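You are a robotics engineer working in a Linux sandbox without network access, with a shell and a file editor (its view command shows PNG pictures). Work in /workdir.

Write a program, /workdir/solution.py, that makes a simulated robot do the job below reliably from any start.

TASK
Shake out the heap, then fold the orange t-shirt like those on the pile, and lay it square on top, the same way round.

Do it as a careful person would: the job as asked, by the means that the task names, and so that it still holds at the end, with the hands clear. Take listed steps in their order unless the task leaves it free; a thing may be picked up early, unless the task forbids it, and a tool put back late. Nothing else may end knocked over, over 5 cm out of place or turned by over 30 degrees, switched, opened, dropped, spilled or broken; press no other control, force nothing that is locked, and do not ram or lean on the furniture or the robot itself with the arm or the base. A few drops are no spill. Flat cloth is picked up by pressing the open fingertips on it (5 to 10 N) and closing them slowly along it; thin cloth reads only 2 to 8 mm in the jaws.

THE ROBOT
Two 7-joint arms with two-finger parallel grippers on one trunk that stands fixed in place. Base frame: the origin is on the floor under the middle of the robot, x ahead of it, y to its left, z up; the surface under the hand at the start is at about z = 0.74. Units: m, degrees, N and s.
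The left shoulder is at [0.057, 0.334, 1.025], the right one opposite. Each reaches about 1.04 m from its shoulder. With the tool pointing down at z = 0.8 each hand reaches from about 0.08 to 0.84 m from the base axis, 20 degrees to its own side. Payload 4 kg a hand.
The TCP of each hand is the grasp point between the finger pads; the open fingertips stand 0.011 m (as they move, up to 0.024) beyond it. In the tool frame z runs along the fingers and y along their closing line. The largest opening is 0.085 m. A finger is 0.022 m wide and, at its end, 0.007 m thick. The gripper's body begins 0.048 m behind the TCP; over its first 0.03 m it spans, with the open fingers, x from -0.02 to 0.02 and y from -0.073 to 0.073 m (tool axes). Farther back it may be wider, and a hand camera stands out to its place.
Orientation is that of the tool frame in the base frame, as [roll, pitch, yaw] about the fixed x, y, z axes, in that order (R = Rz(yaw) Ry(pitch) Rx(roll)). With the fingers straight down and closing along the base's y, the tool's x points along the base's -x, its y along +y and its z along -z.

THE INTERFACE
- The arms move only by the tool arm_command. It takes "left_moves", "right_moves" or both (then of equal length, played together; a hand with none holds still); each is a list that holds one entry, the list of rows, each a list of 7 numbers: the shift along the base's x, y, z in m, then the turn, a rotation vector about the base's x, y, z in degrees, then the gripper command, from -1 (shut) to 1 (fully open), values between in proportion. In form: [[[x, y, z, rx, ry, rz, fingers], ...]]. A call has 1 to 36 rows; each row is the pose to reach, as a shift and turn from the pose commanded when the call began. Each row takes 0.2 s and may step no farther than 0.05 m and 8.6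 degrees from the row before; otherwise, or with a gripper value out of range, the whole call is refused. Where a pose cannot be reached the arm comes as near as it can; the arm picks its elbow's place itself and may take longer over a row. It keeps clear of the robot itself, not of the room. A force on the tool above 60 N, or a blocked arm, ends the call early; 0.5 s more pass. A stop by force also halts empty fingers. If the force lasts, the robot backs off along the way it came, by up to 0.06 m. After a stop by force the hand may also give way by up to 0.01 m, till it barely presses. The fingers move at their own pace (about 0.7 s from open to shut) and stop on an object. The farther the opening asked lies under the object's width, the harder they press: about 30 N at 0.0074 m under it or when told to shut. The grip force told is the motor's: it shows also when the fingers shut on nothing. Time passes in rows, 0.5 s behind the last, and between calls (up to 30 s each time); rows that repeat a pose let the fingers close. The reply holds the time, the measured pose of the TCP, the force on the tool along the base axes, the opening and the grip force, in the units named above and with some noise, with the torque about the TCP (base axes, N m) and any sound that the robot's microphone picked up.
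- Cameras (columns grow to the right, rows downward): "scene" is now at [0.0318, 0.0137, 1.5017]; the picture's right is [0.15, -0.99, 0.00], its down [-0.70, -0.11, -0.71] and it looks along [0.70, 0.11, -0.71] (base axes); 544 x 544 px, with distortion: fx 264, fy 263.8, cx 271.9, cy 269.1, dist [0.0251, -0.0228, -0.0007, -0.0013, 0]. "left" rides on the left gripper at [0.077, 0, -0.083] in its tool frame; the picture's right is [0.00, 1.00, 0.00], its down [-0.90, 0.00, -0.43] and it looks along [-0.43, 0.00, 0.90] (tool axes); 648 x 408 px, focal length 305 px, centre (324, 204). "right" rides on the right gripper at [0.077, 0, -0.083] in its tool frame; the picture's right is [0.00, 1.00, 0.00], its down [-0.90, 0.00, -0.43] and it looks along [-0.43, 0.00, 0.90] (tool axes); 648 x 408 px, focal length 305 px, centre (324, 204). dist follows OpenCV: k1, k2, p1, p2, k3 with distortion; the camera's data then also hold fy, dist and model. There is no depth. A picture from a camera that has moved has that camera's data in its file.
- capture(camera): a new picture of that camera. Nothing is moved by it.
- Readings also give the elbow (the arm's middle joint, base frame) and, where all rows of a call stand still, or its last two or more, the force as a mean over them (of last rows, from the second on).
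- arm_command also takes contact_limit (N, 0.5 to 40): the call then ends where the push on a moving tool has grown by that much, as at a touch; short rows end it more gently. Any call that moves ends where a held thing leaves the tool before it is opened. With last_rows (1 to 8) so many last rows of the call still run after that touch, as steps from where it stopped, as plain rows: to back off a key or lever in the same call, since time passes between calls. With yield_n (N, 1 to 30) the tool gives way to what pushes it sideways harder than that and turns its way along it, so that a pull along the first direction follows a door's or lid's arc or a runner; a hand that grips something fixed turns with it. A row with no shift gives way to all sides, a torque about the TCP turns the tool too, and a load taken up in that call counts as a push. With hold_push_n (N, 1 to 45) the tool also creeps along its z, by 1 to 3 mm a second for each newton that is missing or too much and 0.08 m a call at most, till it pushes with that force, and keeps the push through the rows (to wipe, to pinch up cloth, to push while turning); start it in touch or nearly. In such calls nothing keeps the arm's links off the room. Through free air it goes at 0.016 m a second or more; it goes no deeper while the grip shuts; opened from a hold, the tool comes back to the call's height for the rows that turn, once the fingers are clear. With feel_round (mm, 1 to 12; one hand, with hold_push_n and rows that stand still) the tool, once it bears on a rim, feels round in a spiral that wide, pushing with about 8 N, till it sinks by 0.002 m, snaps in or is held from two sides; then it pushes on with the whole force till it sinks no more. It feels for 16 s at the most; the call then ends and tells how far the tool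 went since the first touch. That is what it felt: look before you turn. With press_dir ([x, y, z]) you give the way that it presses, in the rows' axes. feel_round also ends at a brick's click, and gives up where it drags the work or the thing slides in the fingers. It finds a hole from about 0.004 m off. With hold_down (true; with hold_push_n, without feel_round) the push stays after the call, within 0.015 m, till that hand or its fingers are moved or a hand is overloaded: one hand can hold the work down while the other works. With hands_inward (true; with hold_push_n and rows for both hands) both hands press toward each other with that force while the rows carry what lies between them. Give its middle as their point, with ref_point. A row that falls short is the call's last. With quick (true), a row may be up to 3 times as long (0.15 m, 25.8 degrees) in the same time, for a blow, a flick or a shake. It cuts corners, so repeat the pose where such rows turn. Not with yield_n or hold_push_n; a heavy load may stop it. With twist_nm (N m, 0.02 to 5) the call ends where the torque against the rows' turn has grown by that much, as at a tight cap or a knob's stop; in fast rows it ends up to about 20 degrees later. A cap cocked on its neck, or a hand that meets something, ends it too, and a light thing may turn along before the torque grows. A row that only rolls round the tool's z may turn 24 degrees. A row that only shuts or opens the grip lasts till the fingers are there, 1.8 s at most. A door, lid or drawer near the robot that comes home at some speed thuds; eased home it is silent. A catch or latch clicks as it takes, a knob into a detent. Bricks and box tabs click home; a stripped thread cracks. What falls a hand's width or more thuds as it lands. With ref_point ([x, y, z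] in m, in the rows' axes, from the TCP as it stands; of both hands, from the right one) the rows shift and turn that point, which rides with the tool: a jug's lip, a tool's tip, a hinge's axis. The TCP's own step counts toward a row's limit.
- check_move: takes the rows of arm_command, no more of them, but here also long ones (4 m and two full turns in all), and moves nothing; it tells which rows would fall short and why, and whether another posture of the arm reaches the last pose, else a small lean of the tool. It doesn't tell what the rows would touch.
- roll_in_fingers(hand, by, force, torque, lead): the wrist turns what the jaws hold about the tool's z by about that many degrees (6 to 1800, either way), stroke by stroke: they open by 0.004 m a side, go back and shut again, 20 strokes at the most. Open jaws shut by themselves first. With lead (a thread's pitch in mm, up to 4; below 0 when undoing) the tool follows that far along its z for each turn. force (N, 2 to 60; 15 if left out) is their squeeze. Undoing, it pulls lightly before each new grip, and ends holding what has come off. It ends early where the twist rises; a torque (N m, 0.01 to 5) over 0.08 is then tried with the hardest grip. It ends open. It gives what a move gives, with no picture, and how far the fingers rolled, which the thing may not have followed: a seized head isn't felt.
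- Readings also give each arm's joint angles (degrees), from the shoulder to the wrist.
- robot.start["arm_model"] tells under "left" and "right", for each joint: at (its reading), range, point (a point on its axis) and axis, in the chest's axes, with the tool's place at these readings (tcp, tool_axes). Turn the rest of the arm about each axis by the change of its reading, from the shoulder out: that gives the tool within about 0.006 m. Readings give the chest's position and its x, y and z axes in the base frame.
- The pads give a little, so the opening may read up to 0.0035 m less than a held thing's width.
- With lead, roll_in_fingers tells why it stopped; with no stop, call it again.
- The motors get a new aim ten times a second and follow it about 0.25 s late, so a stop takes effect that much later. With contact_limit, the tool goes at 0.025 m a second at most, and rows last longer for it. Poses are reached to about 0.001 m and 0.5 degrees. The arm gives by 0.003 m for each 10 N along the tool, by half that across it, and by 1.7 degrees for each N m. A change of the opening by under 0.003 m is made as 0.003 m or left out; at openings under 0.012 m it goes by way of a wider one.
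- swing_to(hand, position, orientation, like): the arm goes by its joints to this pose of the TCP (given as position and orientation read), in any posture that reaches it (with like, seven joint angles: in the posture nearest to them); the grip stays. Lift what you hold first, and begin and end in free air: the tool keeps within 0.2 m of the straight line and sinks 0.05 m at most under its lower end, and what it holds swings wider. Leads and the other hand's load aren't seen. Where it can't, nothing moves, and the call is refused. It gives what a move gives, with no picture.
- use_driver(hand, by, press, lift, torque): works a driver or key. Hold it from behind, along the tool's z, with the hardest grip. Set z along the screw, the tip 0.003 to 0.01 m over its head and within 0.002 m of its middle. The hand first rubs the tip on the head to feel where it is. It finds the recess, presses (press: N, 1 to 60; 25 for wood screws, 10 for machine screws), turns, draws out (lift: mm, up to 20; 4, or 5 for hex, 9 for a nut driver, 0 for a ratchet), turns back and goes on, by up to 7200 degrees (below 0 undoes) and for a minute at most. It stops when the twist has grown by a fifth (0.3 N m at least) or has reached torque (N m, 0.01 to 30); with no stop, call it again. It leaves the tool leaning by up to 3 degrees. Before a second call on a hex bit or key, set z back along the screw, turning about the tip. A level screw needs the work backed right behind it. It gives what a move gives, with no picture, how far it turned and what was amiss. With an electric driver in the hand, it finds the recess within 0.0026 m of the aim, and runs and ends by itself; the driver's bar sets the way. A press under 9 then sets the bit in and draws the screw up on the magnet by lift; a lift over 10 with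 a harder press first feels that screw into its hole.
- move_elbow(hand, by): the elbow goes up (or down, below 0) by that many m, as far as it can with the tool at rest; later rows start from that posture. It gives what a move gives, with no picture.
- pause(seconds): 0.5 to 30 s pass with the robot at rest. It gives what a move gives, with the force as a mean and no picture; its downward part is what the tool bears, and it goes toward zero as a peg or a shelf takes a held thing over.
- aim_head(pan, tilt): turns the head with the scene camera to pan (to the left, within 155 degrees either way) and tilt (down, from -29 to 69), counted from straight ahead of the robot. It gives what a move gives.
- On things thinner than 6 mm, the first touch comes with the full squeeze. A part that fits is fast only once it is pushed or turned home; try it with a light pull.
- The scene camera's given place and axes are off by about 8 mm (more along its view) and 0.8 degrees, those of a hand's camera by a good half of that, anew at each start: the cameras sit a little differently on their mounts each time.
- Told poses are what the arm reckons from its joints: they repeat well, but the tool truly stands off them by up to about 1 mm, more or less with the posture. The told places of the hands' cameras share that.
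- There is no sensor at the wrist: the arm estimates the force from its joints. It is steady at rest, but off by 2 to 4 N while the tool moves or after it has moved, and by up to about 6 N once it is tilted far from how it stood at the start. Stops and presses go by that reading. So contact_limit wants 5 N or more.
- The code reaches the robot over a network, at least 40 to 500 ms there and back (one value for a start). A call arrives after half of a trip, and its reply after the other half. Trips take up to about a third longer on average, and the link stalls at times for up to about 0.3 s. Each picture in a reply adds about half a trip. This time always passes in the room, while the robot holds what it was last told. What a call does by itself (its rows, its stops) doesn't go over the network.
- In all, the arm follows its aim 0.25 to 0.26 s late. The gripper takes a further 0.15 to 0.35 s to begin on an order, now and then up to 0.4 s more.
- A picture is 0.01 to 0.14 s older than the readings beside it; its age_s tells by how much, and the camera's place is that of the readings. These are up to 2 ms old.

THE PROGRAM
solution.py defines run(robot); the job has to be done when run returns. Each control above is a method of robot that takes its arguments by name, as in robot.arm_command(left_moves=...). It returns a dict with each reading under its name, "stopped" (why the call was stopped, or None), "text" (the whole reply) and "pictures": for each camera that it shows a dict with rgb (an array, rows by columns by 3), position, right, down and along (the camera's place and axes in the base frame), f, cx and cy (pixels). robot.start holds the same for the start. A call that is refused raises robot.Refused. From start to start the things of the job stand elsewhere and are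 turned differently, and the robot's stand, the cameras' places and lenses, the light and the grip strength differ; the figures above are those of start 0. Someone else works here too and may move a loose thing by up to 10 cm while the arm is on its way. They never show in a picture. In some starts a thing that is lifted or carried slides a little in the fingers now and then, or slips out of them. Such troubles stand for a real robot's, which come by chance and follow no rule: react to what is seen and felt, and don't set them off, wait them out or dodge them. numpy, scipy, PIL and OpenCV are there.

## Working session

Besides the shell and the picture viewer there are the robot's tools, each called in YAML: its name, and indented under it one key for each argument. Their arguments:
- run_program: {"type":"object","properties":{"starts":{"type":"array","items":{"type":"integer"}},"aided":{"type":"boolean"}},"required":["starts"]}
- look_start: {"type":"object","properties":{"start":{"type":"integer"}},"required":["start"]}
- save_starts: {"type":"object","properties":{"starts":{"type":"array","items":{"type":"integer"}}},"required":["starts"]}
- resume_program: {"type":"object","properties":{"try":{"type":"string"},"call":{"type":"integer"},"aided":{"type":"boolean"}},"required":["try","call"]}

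Start 0 reads:
clock: 0.0
left_position: [0.4675, 0.2766, 1.053]
left_orientation: [179.8, 0.1, 179.9]
left_force: [0.0, 0.0, 0.0]
left_wrist_torque: [0.0, 0.0, 0.0]
left_finger_gap: 0.0851
left_grasp_force: 0.0
left_joint angles: [-35.0, 26.2, -64.8, 87.1, 24.0, 81.8, 149.2]
left_elbow: [0.202, 0.4409, 1.4051]
right_position: [0.5216, -0.1495, 1.0129]
right_orientation: [179.8, -0.1, -179.9]
right_force: [0.0, 0.0, 0.0]
right_wrist_torque: [0.0, 0.0, 0.0]
right_finger_gap: 0.0851
right_grasp_force: 0.0
right_joint angles: [-2.2, 32.5, -40.6, 76.3, 20.7, 78.6, 142.2]
right_elbow: [0.282, -0.3461, 1.3822]
chest position: [0.0002, -0.0001, 1.0247]
chest axes: [[1.0, 0.0004, 0.0], [-0.0004, 1.0, 0.0], [0.0, 0.0, 1.0]]
head pan, tilt: [8.9, 44.8]
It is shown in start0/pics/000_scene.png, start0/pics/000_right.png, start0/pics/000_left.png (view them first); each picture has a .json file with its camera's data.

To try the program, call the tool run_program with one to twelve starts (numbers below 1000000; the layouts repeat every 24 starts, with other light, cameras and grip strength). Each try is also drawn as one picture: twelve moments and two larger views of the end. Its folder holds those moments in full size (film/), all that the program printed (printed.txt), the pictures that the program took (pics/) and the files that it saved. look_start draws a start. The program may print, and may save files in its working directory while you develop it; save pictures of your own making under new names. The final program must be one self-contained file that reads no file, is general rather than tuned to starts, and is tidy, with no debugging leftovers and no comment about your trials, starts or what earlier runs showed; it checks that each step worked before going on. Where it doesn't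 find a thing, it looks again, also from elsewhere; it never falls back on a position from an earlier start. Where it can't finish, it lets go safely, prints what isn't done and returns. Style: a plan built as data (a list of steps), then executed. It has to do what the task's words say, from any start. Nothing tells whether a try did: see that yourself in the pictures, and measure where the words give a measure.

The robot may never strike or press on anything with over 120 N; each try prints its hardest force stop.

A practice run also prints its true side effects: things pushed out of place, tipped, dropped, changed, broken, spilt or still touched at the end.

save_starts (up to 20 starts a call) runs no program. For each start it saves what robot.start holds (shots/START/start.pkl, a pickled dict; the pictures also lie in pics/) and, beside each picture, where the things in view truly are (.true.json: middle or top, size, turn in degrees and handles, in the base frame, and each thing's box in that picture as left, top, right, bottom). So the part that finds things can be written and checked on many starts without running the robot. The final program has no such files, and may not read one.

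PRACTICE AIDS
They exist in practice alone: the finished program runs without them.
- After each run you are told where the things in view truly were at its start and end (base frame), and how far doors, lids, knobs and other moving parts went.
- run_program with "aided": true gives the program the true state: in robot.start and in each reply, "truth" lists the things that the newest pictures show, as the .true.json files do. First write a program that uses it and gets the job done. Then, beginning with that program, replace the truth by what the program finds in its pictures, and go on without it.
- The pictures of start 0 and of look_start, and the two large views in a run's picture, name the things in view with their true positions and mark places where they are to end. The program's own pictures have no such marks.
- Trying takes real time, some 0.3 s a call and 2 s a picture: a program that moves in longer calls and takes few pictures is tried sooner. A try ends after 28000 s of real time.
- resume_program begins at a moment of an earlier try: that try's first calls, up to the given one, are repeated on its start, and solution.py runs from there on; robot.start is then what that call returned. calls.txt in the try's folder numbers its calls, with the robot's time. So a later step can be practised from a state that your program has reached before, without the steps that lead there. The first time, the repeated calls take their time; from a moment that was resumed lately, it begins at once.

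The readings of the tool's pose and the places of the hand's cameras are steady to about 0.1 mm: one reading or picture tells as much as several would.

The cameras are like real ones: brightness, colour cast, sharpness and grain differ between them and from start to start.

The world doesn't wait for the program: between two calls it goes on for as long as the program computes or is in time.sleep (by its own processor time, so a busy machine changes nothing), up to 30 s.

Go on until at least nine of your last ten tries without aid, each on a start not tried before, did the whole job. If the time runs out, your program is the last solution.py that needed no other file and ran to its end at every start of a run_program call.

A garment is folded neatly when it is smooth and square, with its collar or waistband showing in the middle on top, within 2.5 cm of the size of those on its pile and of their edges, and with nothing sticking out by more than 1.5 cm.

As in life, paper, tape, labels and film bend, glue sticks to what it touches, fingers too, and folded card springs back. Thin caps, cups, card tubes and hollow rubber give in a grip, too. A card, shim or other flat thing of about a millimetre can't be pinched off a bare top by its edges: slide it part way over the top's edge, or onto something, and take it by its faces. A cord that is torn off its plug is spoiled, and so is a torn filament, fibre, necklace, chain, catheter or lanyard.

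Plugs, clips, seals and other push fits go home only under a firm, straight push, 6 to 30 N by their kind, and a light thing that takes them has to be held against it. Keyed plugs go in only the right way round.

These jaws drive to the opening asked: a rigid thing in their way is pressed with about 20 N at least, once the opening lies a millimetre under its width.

```bash
cd /workdir; ls -laR . | head -50; cat start0/pics/*.json; nproc; free -g; python3 -c "import numpy, scipy, cv2, PIL; print(numpy.__version__, scipy.__version__, cv2.__version__, PIL.__version__)"; pip list 2>/dev/null
```

```text
.:
total 16
drwxr-xr-x  4 agent agent 4096 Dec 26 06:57 .
drwxr-xr-x 22 root  root  4096 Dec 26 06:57 ..
drwxr-xr-x  2 agent agent 4096 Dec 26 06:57 pics
drwxr-xr-x  3 agent agent 4096 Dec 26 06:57 start0

./pics:
total 8
drwxr-xr-x 2 agent agent 4096 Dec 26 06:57 .
drwxr-xr-x 4 agent agent 4096 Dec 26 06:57 ..

./start0:
total 12
drwxr-xr-x 3 agent agent 4096 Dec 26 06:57 .
drwxr-xr-x 4 agent agent 4096 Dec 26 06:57 ..
drwxr-xr-x 2 agent agent 4096 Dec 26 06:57 pics

./start0/pics:
total 1120
drwxr-xr-x 2 agent agent   4096 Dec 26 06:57 .
drwxr-xr-x 3 agent agent   4096 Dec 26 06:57 ..
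-rw-r--r-- 1 agent agent    195 Jan  1  1970 000_left.json
-rw-r--r-- 1 agent agent 376061 Jan  1  1970 000_left.png
-rw-r--r-- 1 agent agent    195 Jan  1  1970 000_right.json
-rw-r--r-- 1 agent agent 349822 Jan  1  1970 000_right.png
-rw-r--r-- 1 agent agent    276 Jan  1  1970 000_scene.json
-rw-r--r-- 1 agent agent 396064 Jan  1  1970 000_scene.png
{"position": [0.3911, 0.277, 1.1353], "right": [0.0022, 1.0, 0.0008], "down": [0.9015, -0.0024, 0.4327], "along": [0.4327, -0.0002, -0.9015], "f": 304.7, "cx": 324.0, "cy": 204.0, "age_s": 0.032}{"position": [0.4451, -0.1504, 1.0959], "right": [-0.0019, 1.0, 0.0017], "down": [0.9029, 0.001, 0.4299], "along": [0.4299, 0.0023, -0.9029], "f": 304.7, "cx": 324.0, "cy": 204.0, "age_s": 0.022}{"position": [0.0318, 0.0137, 1.5017], "right": [0.1543, -0.988, 0.0], "down": [-0.6968, -0.1088, -0.709], "along": [0.7005, 0.1094, -0.7052], "f": 264.0, "cx": 271.9, "cy": 269.1, "fy": 263.8, "dist": [0.0251, -0.0228, -0.0007, -0.0013, 0], "model": "radial", "age_s": 0.021}2
               total        used        free      shared  buff/cache   available
Mem:               3           0           3           0           0           3
Swap:              0           0           0
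2.3.5 1.16.1 4.12.0 12.3.0
```

View /workdir/start0/pics/000_scene.png

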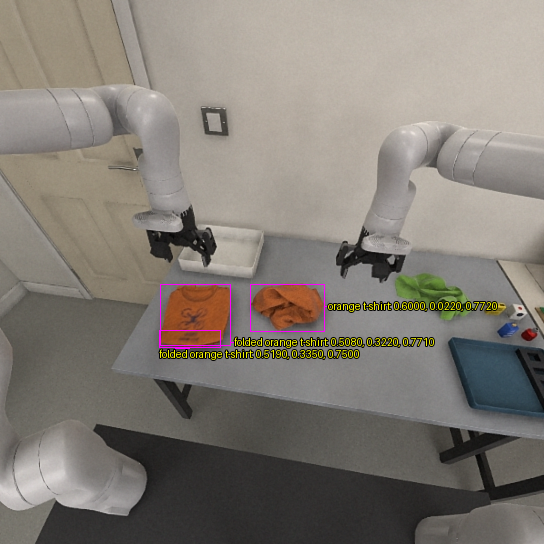

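View /workdir/start0/pics/000_right.png

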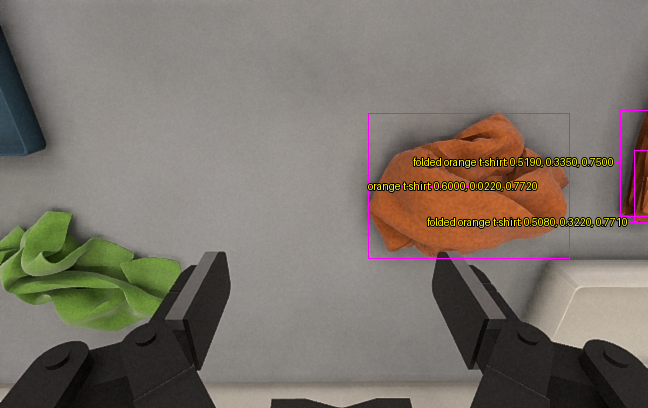

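View /workdir/start0/pics/000_left.png

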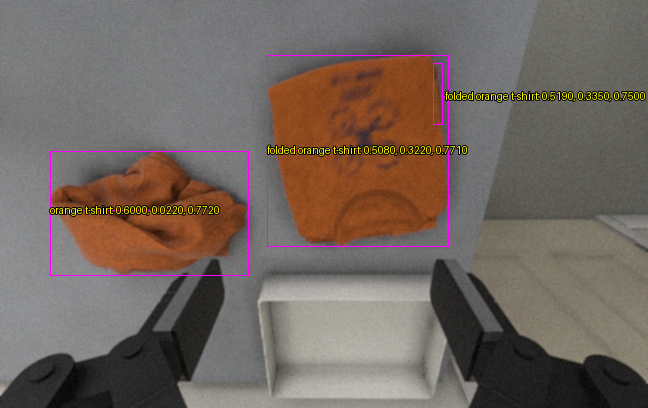

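save_starts:
  starts: [0,1,2,3,4,5,6,7,8,9,10,11]

```text
shots/0: start.pkl, pics/000_scene.true.json, pics/000_right.true.json, pics/000_left.true.json
shots/1: start.pkl, pics/000_scene.true.json, pics/000_right.true.json, pics/000_left.true.json
shots/2: start.pkl, pics/000_scene.true.json, pics/000_right.true.json, pics/000_left.true.json
shots/3: start.pkl, pics/000_scene.true.json, pics/000_right.true.json, pics/000_left.true.json
shots/4: start.pkl, pics/000_scene.true.json, pics/000_right.true.json, pics/000_left.true.json
shots/5: start.pkl, pics/000_scene.true.json, pics/000_right.true.json, pics/000_left.true.json
shots/6: start.pkl, pics/000_scene.true.json, pics/000_right.true.json, pics/000_left.true.json
shots/7: start.pkl, pics/000_scene.true.json, pics/000_right.true.json, pics/000_left.true.json
shots/8: start.pkl, pics/000_scene.true.json, pics/000_right.true.json, pics/000_left.true.json
shots/9: start.pkl, pics/000_scene.true.json, pics/000_right.true.json, pics/000_left.true.json
shots/10: start.pkl, pics/000_scene.true.json, pics/000_right.true.json, pics/000_left.true.json
shots/11: start.pkl, pics/000_scene.true.json, pics/000_right.true.json, pics/000_left.true.json
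```

look_start:
  start: 1

```text
clock: 0.0
left_position: [0.4527, 0.0812, 1.1073]
left_orientation: [-180.0, 0.0, 180.0]
left_force: [0.0, 0.0, 0.0]
left_wrist_torque: [0.0, 0.0, 0.0]
left_finger_gap: 0.0853
left_grasp_force: 0.0
left_joint angles: [20.1, 22.3, -19.6, 68.7, 7.3, 90.2, 141.7]
left_elbow: [0.21, 0.281, 1.415]
right_position: [0.4662, -0.3593, 1.1001]
right_orientation: [-180.0, 0.1, 179.9]
right_force: [0.0, 0.0, 0.0]
right_wrist_torque: [0.0, 0.0, 0.0]
right_finger_gap: 0.0853
right_grasp_force: 0.0
right_joint angles: [41.6, 19.4, 65.8, 83.4, -17.7, 88.4, -156.7]
right_elbow: [0.175, -0.2398, 1.4199]
chest position: [-0.0001, 0.0001, 1.025]
chest axes: [[1.0, 0.0, 0.0], [0.0, 1.0, 0.0], [0.0, 0.0, 1.0]]
head pan, tilt: [-14.3, 53.8]
pictures: runs/002_start1/pics/000_scene.png, runs/002_start1/pics/000_right.png, runs/002_start1/pics/000_left.png
```

```bash
cd /workdir; ls shots/0 shots/0/pics; cat shots/0/pics/000_scene.true.json; echo; python3 -c "
import pickle
s=pickle.load(open('shots/0/start.pkl','rb'))
for k,v in s.items():
    if k=='pictures':
        for c,p in v.items(): print(c,{a:(b if a!='rgb' else b.shape) for a,b in p.items()})
    else: print(k,':',v)
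"
```

```text
shots/0:
pics
start.pkl

shots/0/pics:
000_left.json
000_left.png
000_left.true.json
000_right.json
000_right.png
000_right.true.json
000_scene.json
000_scene.png
000_scene.true.json
{"time_s": 0.0, "things": [{"name": "orange t-shirt", "centre": [0.6, 0.022, 0.772], "corners": [[0.503, 0.059, 0.742], [0.541, -0.066, 0.773], [0.681, -0.061, 0.754], [0.612, 0.155, 0.746]], "top_z": 0.826, "own_corners": [[0.638, -0.027, 0.742], [0.6, 0.039, 0.741], [0.622, 0.132, 0.747], [0.67, 0.05, 0.753]], "lies_open": 0.19, "neck": [0.625, 0.141, 0.744], "box": [250, 284, 324, 331]}, {"name": "folded orange t-shirt", "centre": [0.508, 0.322, 0.771], "size": [0.215, 0.244, 0.021], "yaw": -79.0, "tilt": 0, "foot_top_z": [0.761, 0.781], "box": [160, 284, 230, 345]}, {"name": "folded orange t-shirt", "centre": [0.519, 0.335, 0.75], "size": [0.215, 0.244, 0.021], "yaw": -81.0, "tilt": 0, "foot_top_z": [0.738, 0.762], "box": [159, 330, 220, 347]}]}
stopped : None
text : clock: 0.0
left_position: [0.4675, 0.2766, 1.053]
left_orientation: [179.8, 0.1, 179.9]
left_force: [0.0, 0.0, 0.0]
left_wrist_torque: [0.0, 0.0, 0.0]
left_finger_gap: 0.0851
left_grasp_force: 0.0
left_joint angles: [-35.0, 26.2, -64.8, 87.1, 24.0, 81.8, 149.2]
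left_elbow: [0.202, 0.4409, 1.4051]
right_position: [0.5216, -0.1495, 1.0129]
right_orientation: [179.8, -0.1, -179.9]
right_force: [0.0, 0.0, 0.0]
right_wrist_torque: [0.0, 0.0, 0.0]
right_finger_gap: 0.0851
right_grasp_force: 0.0
right_joint angles: [-2.2, 32.5, -40.6, 76.3, 20.7, 78.6, 142.2]
right_elbow: [0.282, -0.3461, 1.3822]
chest position: [0.0002, -0.0001, 1.0247]
chest axes: [[1.0, 0.0004, 0.0], [-0.0004, 1.0, 0.0], [0.0, 0.0, 1.0]]
head pan, tilt: [8.9, 44.8]
clock : 0.0
left_position : [0.4675, 0.2766, 1.053]
left_orientation : [179.8, 0.1, 179.9]
left_force : [0.0, 0.0, 0.0]
left_wrist_torque : [0.0, 0.0, 0.0]
left_finger_gap : 0.0851
left_grasp_force : 0.0
left_joint angles : [-35.0, 26.2, -64.8, 87.1, 24.0, 81.8, 149.2]
left_elbow : [0.202, 0.4409, 1.4051]
right_position : [0.5216, -0.1495, 1.0129]
right_orientation : [179.8, -0.1, -179.9]
right_force : [0.0, 0.0, 0.0]
right_wrist_torque : [0.0, 0.0, 0.0]
right_finger_gap : 0.0851
right_grasp_force : 0.0
right_joint angles : [-2.2, 32.5, -40.6, 76.3, 20.7, 78.6, 142.2]
right_elbow : [0.282, -0.3461, 1.3822]
chest position : [0.0002, -0.0001, 1.0247]
chest axes : [[1.0, 0.0004, 0.0], [-0.0004, 1.0, 0.0], [0.0, 0.0, 1.0]]
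head pan, tilt : [8.9, 44.8]
scene {'position': array([0.0318, 0.0137, 1.5017]), 'right': array([ 0.1543, -0.988 ,  0.    ]), 'down': array([-0.6968, -0.1088, -0.709 ]), 'along': array([ 0.7005,  0.1094, -0.7052]), 'f': 264.0, 'cx': 271.9, 'cy': 269.1, 'fy': 263.8, 'dist': array([ 0.0251, -0.0228, -0.0007, -0.0013,  0.    ]), 'model': 'radial', 'age_s': 0.021, 'rgb': (544, 544, 3)}
right {'position': array([ 0.4451, -0.1504,  1.0959]), 'right': array([-0.0019,  1.    ,  0.0017]), 'down': array([0.9029, 0.001 , 0.4299]), 'along': array([ 0.4299,  0.0023, -0.9029]), 'f': 304.7, 'cx': 324.0, 'cy': 204.0, 'age_s': 0.022, 'rgb': (408, 648, 3)}
left {'position': array([0.3911, 0.277 , 1.1353]), 'right': array([2.2e-03, 1.0e+00, 8.0e-04]), 'down': array([ 0.9015, -0.0024,  0.4327]), 'along': array([ 4.327e-01, -2.000e-04, -9.015e-01]), 'f': 304.7, 'cx': 324.0, 'cy': 204.0, 'age_s': 0.032, 'rgb': (408, 648, 3)}
arm_model : {'left': {'at': [-35.0, 26.18, -64.77, 87.11, 23.98, 81.77, 149.21], 'range': [[-175.0, 175.0], [-126.0, 126.0], [-175.0, 175.0], [2.0, 145.0], [-175.0, 175.0], [-117.0, 117.0], [-175.0, 175.0]], 'point': [[0.06, 0.33, -0.1284], [0.0569, 0.3344, 0.0], [0.1293, 0.3929, 0.1888], [0.2026, 0.4409, 0.3801], [0.377, 0.3298, 0.353], [0.4669, 0.2758, 0.3379], [0.4672, 0.2762, 0.1704]], 'axis': [[0.0, 0.0, -1.0], [-0.5736, 0.8191, 0.0], [0.3614, 0.2531, 0.8974], [0.4204, 0.8149, -0.3991], [0.8494, -0.5081, -0.1426], [0.5138, 0.8579, 0.0035], [0.0023, 0.0028, -1.0]], 'slides': [False, False, False, False, False, False, False], 'tcp': [0.4675, 0.2765, 0.0284], 'tool_axes': [[-1.0, 0.0022, -0.0023], [0.0022, 1.0, 0.0028], [0.0023, 0.0028, -1.0]]}, 'right': {'at': [-2.25, 32.51, -40.63, 76.28, 20.69, 78.59, 142.23], 'range': [[-175.0, 175.0], [-126.0, 126.0], [-175.0, 175.0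], [2.0, 145.0], [-175.0, 175.0], [-117.0, 117.0], [-175.0, 175.0]], 'point': [[0.06, -0.33, -0.1284], [0.0598, -0.3354, 0.0], [0.1725, -0.3462, 0.1774], [0.2822, -0.3456, 0.3571], [0.4401, -0.2151, 0.3184], [0.5219, -0.1511, 0.2976], [0.5216, -0.1503, 0.1302]], 'axis': [[0.0, 0.0, 1.0], [0.0392, 0.9992, 0.0], [-0.537, 0.0211, -0.8433], [-0.5189, 0.7799, 0.3499], [-0.7735, -0.6027, 0.1962], [-0.614, 0.7893, 0.0038], [0.0011, -0.0039, 1.0]], 'slides': [False, False, False, False, False, False, False], 'tcp': [0.5215, -0.1497, -0.0119], 'tool_axes': [[-1.0, -0.0019, 0.0011], [-0.0019, 1.0, 0.0039], [-0.0011, 0.0039, -1.0]]}}
```

save_starts:
  starts: [12,13,14,15,16,17,18,19,20,21,22,23]

```text
shots/12: start.pkl, pics/000_scene.true.json, pics/000_right.true.json, pics/000_left.true.json
shots/13: start.pkl, pics/000_scene.true.json, pics/000_right.true.json, pics/000_left.true.json
shots/14: start.pkl, pics/000_scene.true.json, pics/000_right.true.json, pics/000_left.true.json
shots/15: start.pkl, pics/000_scene.true.json, pics/000_right.true.json, pics/000_left.true.json
shots/16: start.pkl, pics/000_scene.true.json, pics/000_right.true.json, pics/000_left.true.json
shots/17: start.pkl, pics/000_scene.true.json, pics/000_right.true.json, pics/000_left.true.json
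shots/18: start.pkl, pics/000_scene.true.json, pics/000_right.true.json, pics/000_left.true.json
shots/19: start.pkl, pics/000_scene.true.json, pics/000_right.true.json, pics/000_left.true.json
shots/20: start.pkl, pics/000_scene.true.json, pics/000_right.true.json, pics/000_left.true.json
shots/21: start.pkl, pics/000_scene.true.json, pics/000_right.true.json, pics/000_left.true.json
shots/22: start.pkl, pics/000_scene.true.json, pics/000_right.true.json, pics/000_left.true.json
shots/23: start.pkl, pics/000_scene.true.json, pics/000_right.true.json, pics/000_left.true.json
```

```bash
cd /workdir; mkdir -p view; python3 -c "
import pickle, json, numpy as np, cv2
for g in range(4):
    ims=[]
    for i in range(g*6,g*6+6):
        s=pickle.load(open(f'shots/{i}/start.pkl','rb'))
        im=s['pictures']['scene']['rgb'][:,:,::-1].copy()
        cv2.putText(im,str(i),(10,30),0,1,(0,0,255),2)
        ims.append(im)
    cv2.imwrite(f'view/starts{g}.png',np.vstack([np.hstack(ims[:3]),np.hstack(ims[3:])]))
for i in range(24):
    t=json.load(open(f'shots/{i}/pics/000_scene.true.json'))
    print(i)
    for th in t['things']:
        print('   ',{k:v for k,v in th.items() if k not in('box','corners','own_corners')})
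"
```

```text
0
    {'name': 'orange t-shirt', 'centre': [0.6, 0.022, 0.772], 'top_z': 0.826, 'lies_open': 0.19, 'neck': [0.625, 0.141, 0.744]}
    {'name': 'folded orange t-shirt', 'centre': [0.508, 0.322, 0.771], 'size': [0.215, 0.244, 0.021], 'yaw': -79.0, 'tilt': 0, 'foot_top_z': [0.761, 0.781]}
    {'name': 'folded orange t-shirt', 'centre': [0.519, 0.335, 0.75], 'size': [0.215, 0.244, 0.021], 'yaw': -81.0, 'tilt': 0, 'foot_top_z': [0.738, 0.762]}
1
    {'name': 'orange t-shirt', 'centre': [0.547, -0.139, 0.772], 'top_z': 0.826, 'lies_open': 0.19, 'neck': [0.545, -0.018, 0.744]}
    {'name': 'folded orange t-shirt', 'centre': [0.436, 0.19, 0.771], 'size': [0.215, 0.244, 0.021], 'yaw': -84.0, 'tilt': 0, 'foot_top_z': [0.761, 0.781]}
    {'name': 'folded orange t-shirt', 'centre': [0.448, 0.199, 0.75], 'size': [0.215, 0.244, 0.021], 'yaw': -86.0, 'tilt': 0, 'foot_top_z': [0.738, 0.762]}
2
    {'name': 'orange t-shirt', 'centre': [0.573, -0.111, 0.772], 'top_z': 0.826, 'lies_open': 0.19, 'neck': [0.633, -0.005, 0.744]}
    {'name': 'folded orange t-shirt', 'centre': [0.465, 0.232, 0.771], 'size': [0.215, 0.244, 0.021], 'yaw': -101.0, 'tilt': 0, 'foot_top_z': [0.761, 0.781]}
    {'name': 'folded orange t-shirt', 'centre': [0.474, 0.228, 0.75], 'size': [0.215, 0.244, 0.021], 'yaw': -104.0, 'tilt': 0, 'foot_top_z': [0.738, 0.762]}
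    {'name': 'green towel', 'centre': [0.676, -0.598, 0.758], 'top_z': 0.799, 'lies_open': 0.31}
3
    {'name': 'orange t-shirt', 'centre': [0.444, -0.013, 0.772], 'top_z': 0.826, 'lies_open': 0.19, 'neck': [0.505, 0.092, 0.744]}
    {'name': 'folded orange t-shirt', 'centre': [0.428, 0.317, 0.771], 'size': [0.215, 0.244, 0.021], 'yaw': -84.0, 'tilt': 0, 'foot_top_z': [0.761, 0.781]}
    {'name': 'folded orange t-shirt', 'centre': [0.44, 0.325, 0.75], 'size': [0.215, 0.244, 0.021], 'yaw': -87.0, 'tilt': 0, 'foot_top_z': [0.738, 0.762]}
    {'name': 'white basket', 'centre': [0.72, 0.32, 0.77], 'size': [0.29, 0.23, 0.06], 'yaw': -90.0, 'tilt': 0, 'foot_top_z': [0.74, 0.8]}
    {'name': 'light switch rocker', 'centre': [0.886, 0.35, 1.193], 'handles': [[0.886, 0.35, 1.173]], 'moves': 'turns', 'axis': [0.0, -1.0, 0.0], 'pivot': [0.887, 0.35, 1.193], 'now': 7.0, 'shut_open': [-7.0, 7.0]}
4
    {'name': 'orange t-shirt', 'centre': [0.485, -0.121, 0.772], 'top_z': 0.826, 'lies_open': 0.19, 'neck': [0.54, -0.012, 0.744]}
    {'name': 'folded orange t-shirt', 'centre': [0.433, 0.251, 0.771], 'size': [0.215, 0.244, 0.021], 'yaw': -87.0, 'tilt': 0, 'foot_top_z': [0.761, 0.781]}
    {'name': 'folded orange t-shirt', 'centre': [0.443, 0.257, 0.75], 'size': [0.215, 0.244, 0.021], 'yaw': -90.0, 'tilt': 0, 'foot_top_z': [0.738, 0.762]}
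    {'name': 'white basket', 'centre': [0.72, 0.22, 0.77], 'size': [0.29, 0.23, 0.06], 'yaw': -90.0, 'tilt': 0, 'foot_top_z': [0.74, 0.8]}
5
    {'name': 'orange t-shirt', 'centre': [0.417, 0.017, 0.772], 'top_z': 0.826, 'lies_open': 0.18, 'neck': [0.397, 0.137, 0.744]}
    {'name': 'folded orange t-shirt', 'centre': [0.413, 0.347, 0.771], 'size': [0.215, 0.244, 0.021], 'yaw': -90.0, 'tilt': 0, 'foot_top_z': [0.761, 0.781]}
    {'name': 'folded orange t-shirt', 'centre': [0.422, 0.35, 0.75], 'size': [0.215, 0.244, 0.021], 'yaw': -92.0, 'tilt': 0, 'foot_top_z': [0.738, 0.762]}
    {'name': 'white basket', 'centre': [0.72, 0.32, 0.77], 'size': [0.29, 0.23, 0.06], 'yaw': -90.0, 'tilt': 0, 'foot_top_z': [0.74, 0.8]}
    {'name': 'green towel', 'centre': [0.626, -0.498, 0.758], 'top_z': 0.799, 'lies_open': 0.31}
    {'name': 'light switch rocker', 'centre': [0.885, 0.35, 1.193], 'handles': [[0.886, 0.35, 1.173]], 'moves': 'turns', 'axis': [0.0, -1.0, 0.0], 'pivot': [0.887, 0.35, 1.193], 'now': 7.0, 'shut_open': [-7.0, 7.0]}
6
    {'name': 'orange t-shirt', 'centre': [0.548, 0.036, 0.772], 'top_z': 0.826, 'lies_open': 0.19, 'neck': [0.612, 0.139, 0.744]}
    {'name': 'folded orange t-shirt', 'centre': [0.515, 0.321, 0.771], 'size': [0.215, 0.244, 0.021], 'yaw': -93.0, 'tilt': 0, 'foot_top_z': [0.761, 0.781]}
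    {'name': 'folded orange t-shirt', 'centre': [0.524, 0.322, 0.75], 'size': [0.215, 0.244, 0.021], 'yaw': -95.0, 'tilt': 0, 'foot_top_z': [0.738, 0.762]}
7
    {'name': 'orange t-shirt', 'centre': [0.628, -0.154, 0.772], 'top_z': 0.826, 'lies_open': 0.19, 'neck': [0.681, -0.045, 0.744]}
    {'name': 'folded orange t-shirt', 'centre': [0.48, 0.192, 0.771], 'size': [0.215, 0.244, 0.021], 'yaw': -93.0, 'tilt': 0, 'foot_top_z': [0.761, 0.781]}
    {'name': 'folded orange t-shirt', 'centre': [0.489, 0.192, 0.75], 'size': [0.215, 0.244, 0.021], 'yaw': -96.0, 'tilt': 0, 'foot_top_z': [0.738, 0.762]}
    {'name': 'white basket', 'centre': [0.82, 0.17, 0.77], 'size': [0.29, 0.23, 0.06], 'yaw': -90.0, 'tilt': 0, 'foot_top_z': [0.74, 0.8]}
8
    {'name': 'orange t-shirt', 'centre': [0.513, 0.078, 0.772], 'top_z': 0.826, 'lies_open': 0.19, 'neck': [0.565, 0.188, 0.744]}
    {'name': 'folded orange t-shirt', 'centre': [0.523, 0.379, 0.771], 'size': [0.215, 0.244, 0.021], 'yaw': -76.0, 'tilt': 0, 'foot_top_z': [0.761, 0.781]}
    {'name': 'folded orange t-shirt', 'centre': [0.534, 0.392, 0.75], 'size': [0.215, 0.244, 0.021], 'yaw': -78.0, 'tilt': 0, 'foot_top_z': [0.738, 0.762]}
9
    {'name': 'orange t-shirt', 'centre': [0.459, 0.018, 0.772], 'top_z': 0.826, 'lies_open': 0.19, 'neck': [0.498, 0.133, 0.744]}
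    {'name': 'folded orange t-shirt', 'centre': [0.449, 0.339, 0.771], 'size': [0.215, 0.244, 0.021], 'yaw': -99.0, 'tilt': 0, 'foot_top_z': [0.761, 0.781]}
    {'name': 'folded orange t-shirt', 'centre': [0.458, 0.334, 0.75], 'size': [0.215, 0.244, 0.021], 'yaw': -101.0, 'tilt': 0, 'foot_top_z': [0.738, 0.762]}
    {'name': 'white basket', 'centre': [0.77, 0.32, 0.77], 'size': [0.29, 0.23, 0.06], 'yaw': -90.0, 'tilt': 0, 'foot_top_z': [0.74, 0.8]}
    {'name': 'green towel', 'centre': [0.676, -0.498, 0.758], 'top_z': 0.799, 'lies_open': 0.31}
10
    {'name': 'orange t-shirt', 'centre': [0.655, -0.059, 0.772], 'top_z': 0.826, 'lies_open': 0.19, 'neck': [0.651, 0.063, 0.744]}
    {'name': 'folded orange t-shirt', 'centre': [0.57, 0.283, 0.771], 'size': [0.215, 0.244, 0.021], 'yaw': -80.0, 'tilt': 0, 'foot_top_z': [0.761, 0.781]}
    {'name': 'folded orange t-shirt', 'centre': [0.582, 0.295, 0.75], 'size': [0.215, 0.244, 0.021], 'yaw': -82.0, 'tilt': 0, 'foot_top_z': [0.738, 0.762]}
11
    {'name': 'orange t-shirt', 'centre': [0.595, -0.015, 0.772], 'top_z': 0.826, 'lies_open': 0.19, 'neck': [0.634, 0.1, 0.744]}
    {'name': 'folded orange t-shirt', 'centre': [0.53, 0.339, 0.771], 'size': [0.215, 0.244, 0.021], 'yaw': -96.0, 'tilt': 0, 'foot_top_z': [0.761, 0.781]}
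    {'name': 'folded orange t-shirt', 'centre': [0.54, 0.336, 0.75], 'size': [0.215, 0.244, 0.021], 'yaw': -99.0, 'tilt': 0, 'foot_top_z': [0.738, 0.762]}
    {'name': 'white basket', 'centre': [0.82, 0.32, 0.77], 'size': [0.29, 0.23, 0.06], 'yaw': -90.0, 'tilt': 0, 'foot_top_z': [0.74, 0.8]}
12
    {'name': 'orange t-shirt', 'centre': [0.454, -0.047, 0.772], 'top_z': 0.826, 'lies_open': 0.19, 'neck': [0.513, 0.06, 0.744]}
    {'name': 'folded orange t-shirt', 'centre': [0.457, 0.299, 0.771], 'size': [0.215, 0.244, 0.021], 'yaw': -92.0, 'tilt': 0, 'foot_top_z': [0.761, 0.781]}
    {'name': 'folded orange t-shirt', 'centre': [0.466, 0.301, 0.75], 'size': [0.215, 0.244, 0.021], 'yaw': -95.0, 'tilt': 0, 'foot_top_z': [0.738, 0.762]}
13
    {'name': 'orange t-shirt', 'centre': [0.571, -0.15, 0.772], 'top_z': 0.826, 'lies_open': 0.19, 'neck': [0.576, -0.028, 0.744]}
    {'name': 'folded orange t-shirt', 'centre': [0.514, 0.192, 0.771], 'size': [0.215, 0.244, 0.021], 'yaw': -96.0, 'tilt': 0, 'foot_top_z': [0.761, 0.781]}
    {'name': 'folded orange t-shirt', 'centre': [0.523, 0.19, 0.75], 'size': [0.215, 0.244, 0.021], 'yaw': -99.0, 'tilt': 0, 'foot_top_z': [0.738, 0.762]}
14
    {'name': 'orange t-shirt', 'centre': [0.596, -0.09, 0.772], 'top_z': 0.826, 'lies_open': 0.19, 'neck': [0.624, 0.028, 0.744]}
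    {'name': 'folded orange t-shirt', 'centre': [0.48, 0.217, 0.771], 'size': [0.215, 0.244, 0.021], 'yaw': -89.0, 'tilt': 0, 'foot_top_z': [0.761, 0.781]}
    {'name': 'folded orange t-shirt', 'centre': [0.489, 0.222, 0.75], 'size': [0.215, 0.244, 0.021], 'yaw': -91.0, 'tilt': 0, 'foot_top_z': [0.738, 0.762]}
15
    {'name': 'orange t-shirt', 'centre': [0.513, -0.071, 0.772], 'top_z': 0.826, 'lies_open': 0.19, 'neck': [0.579, 0.032, 0.744]}
    {'name': 'folded orange t-shirt', 'centre': [0.432, 0.255, 0.771], 'size': [0.215, 0.244, 0.021], 'yaw': -78.0, 'tilt': 0, 'foot_top_z': [0.761, 0.781]}
    {'name': 'folded orange t-shirt', 'centre': [0.443, 0.268, 0.75], 'size': [0.215, 0.244, 0.021], 'yaw': -81.0, 'tilt': 0, 'foot_top_z': [0.738, 0.762]}
    {'name': 'white basket', 'centre': [0.72, 0.27, 0.77], 'size': [0.29, 0.23, 0.06], 'yaw': -90.0, 'tilt': 0, 'foot_top_z': [0.74, 0.8]}
16
    {'name': 'orange t-shirt', 'centre': [0.546, -0.152, 0.772], 'top_z': 0.826, 'lies_open': 0.19, 'neck': [0.585, -0.036, 0.744]}
    {'name': 'folded orange t-shirt', 'centre': [0.48, 0.157, 0.771], 'size': [0.215, 0.244, 0.021], 'yaw': -86.0, 'tilt': 0, 'foot_top_z': [0.761, 0.781]}
    {'name': 'folded orange t-shirt', 'centre': [0.491, 0.164, 0.75], 'size': [0.215, 0.244, 0.021], 'yaw': -89.0, 'tilt': 0, 'foot_top_z': [0.738, 0.762]}
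    {'name': 'white basket', 'centre': [0.77, 0.17, 0.77], 'size': [0.29, 0.23, 0.06], 'yaw': -90.0, 'tilt': 0, 'foot_top_z': [0.74, 0.8]}
17
    {'name': 'orange t-shirt', 'centre': [0.678, -0.117, 0.772], 'top_z': 0.826, 'lies_open': 0.19, 'neck': [0.7, 0.003, 0.744]}
    {'name': 'folded orange t-shirt', 'centre': [0.528, 0.221, 0.771], 'size': [0.215, 0.244, 0.021], 'yaw': -97.0, 'tilt': 0, 'foot_top_z': [0.761, 0.781]}
    {'name': 'folded orange t-shirt', 'centre': [0.538, 0.218, 0.75], 'size': [0.215, 0.244, 0.021], 'yaw': -100.0, 'tilt': 0, 'foot_top_z': [0.738, 0.762]}
18
    {'name': 'orange t-shirt', 'centre': [0.51, 0.0, 0.772], 'top_z': 0.826, 'lies_open': 0.19, 'neck': [0.518, 0.122, 0.744]}
    {'name': 'folded orange t-shirt', 'centre': [0.461, 0.267, 0.771], 'size': [0.215, 0.244, 0.021], 'yaw': -94.0, 'tilt': 0, 'foot_top_z': [0.761, 0.781]}
    {'name': 'folded orange t-shirt', 'centre': [0.47, 0.267, 0.75], 'size': [0.215, 0.244, 0.021], 'yaw': -96.0, 'tilt': 0, 'foot_top_z': [0.738, 0.762]}
19
    {'name': 'orange t-shirt', 'centre': [0.627, -0.167, 0.772], 'top_z': 0.826, 'lies_open': 0.19, 'neck': [0.641, -0.046, 0.744]}
    {'name': 'folded orange t-shirt', 'centre': [0.539, 0.206, 0.771], 'size': [0.215, 0.244, 0.021], 'yaw': -86.0, 'tilt': 0, 'foot_top_z': [0.761, 0.781]}
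    {'name': 'folded orange t-shirt', 'centre': [0.55, 0.212, 0.75], 'size': [0.215, 0.244, 0.021], 'yaw': -89.0, 'tilt': 0, 'foot_top_z': [0.738, 0.762]}
20
    {'name': 'orange t-shirt', 'centre': [0.619, -0.069, 0.772], 'top_z': 0.826, 'lies_open': 0.19, 'neck': [0.62, 0.052, 0.744]}
    {'name': 'folded orange t-shirt', 'centre': [0.493, 0.257, 0.771], 'size': [0.215, 0.244, 0.021], 'yaw': -87.0, 'tilt': 0, 'foot_top_z': [0.761, 0.781]}
    {'name': 'folded orange t-shirt', 'centre': [0.503, 0.263, 0.75], 'size': [0.215, 0.244, 0.021], 'yaw': -89.0, 'tilt': 0, 'foot_top_z': [0.738, 0.762]}
21
    {'name': 'orange t-shirt', 'centre': [0.614, -0.018, 0.772], 'top_z': 0.826, 'lies_open': 0.19, 'neck': [0.609, 0.104, 0.744]}
    {'name': 'folded orange t-shirt', 'centre': [0.566, 0.328, 0.771], 'size': [0.215, 0.244, 0.021], 'yaw': -84.0, 'tilt': 0, 'foot_top_z': [0.761, 0.781]}
    {'name': 'folded orange t-shirt', 'centre': [0.578, 0.337, 0.75], 'size': [0.215, 0.244, 0.021], 'yaw': -86.0, 'tilt': 0, 'foot_top_z': [0.738, 0.762]}
22
    {'name': 'orange t-shirt', 'centre': [0.613, -0.07, 0.772], 'top_z': 0.826, 'lies_open': 0.19, 'neck': [0.589, 0.049, 0.744]}
    {'name': 'folded orange t-shirt', 'centre': [0.546, 0.26, 0.771], 'size': [0.215, 0.244, 0.021], 'yaw': -93.0, 'tilt': 0, 'foot_top_z': [0.761, 0.781]}
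    {'name': 'folded orange t-shirt', 'centre': [0.555, 0.261, 0.75], 'size': [0.215, 0.244, 0.021], 'yaw': -96.0, 'tilt': 0, 'foot_top_z': [0.738, 0.762]}
23
    {'name': 'orange t-shirt', 'centre': [0.463, -0.119, 0.772], 'top_z': 0.826, 'lies_open': 0.19, 'neck': [0.503, -0.004, 0.744]}
    {'name': 'folded orange t-shirt', 'centre': [0.396, 0.22, 0.771], 'size': [0.215, 0.244, 0.021], 'yaw': -97.0, 'tilt': 0, 'foot_top_z': [0.761, 0.781]}
    {'name': 'folded orange t-shirt', 'centre': [0.406, 0.217, 0.75], 'size': [0.215, 0.244, 0.021], 'yaw': -100.0, 'tilt': 0, 'foot_top_z': [0.738, 0.762]}
    {'name': 'white basket', 'centre': [0.72, 0.22, 0.77], 'size': [0.29, 0.23, 0.06], 'yaw': -90.0, 'tilt': 0, 'foot_top_z': [0.74, 0.8]}
    {'name': 'light switch rocker', 'centre': [0.886, 0.25, 1.193], 'handles': [[0.886, 0.25, 1.173]], 'moves': 'turns', 'axis': [0.0, -1.0, 0.0], 'pivot': [0.887, 0.25, 1.193], 'now': 7.0, 'shut_open': [-7.0, 7.0]}
```

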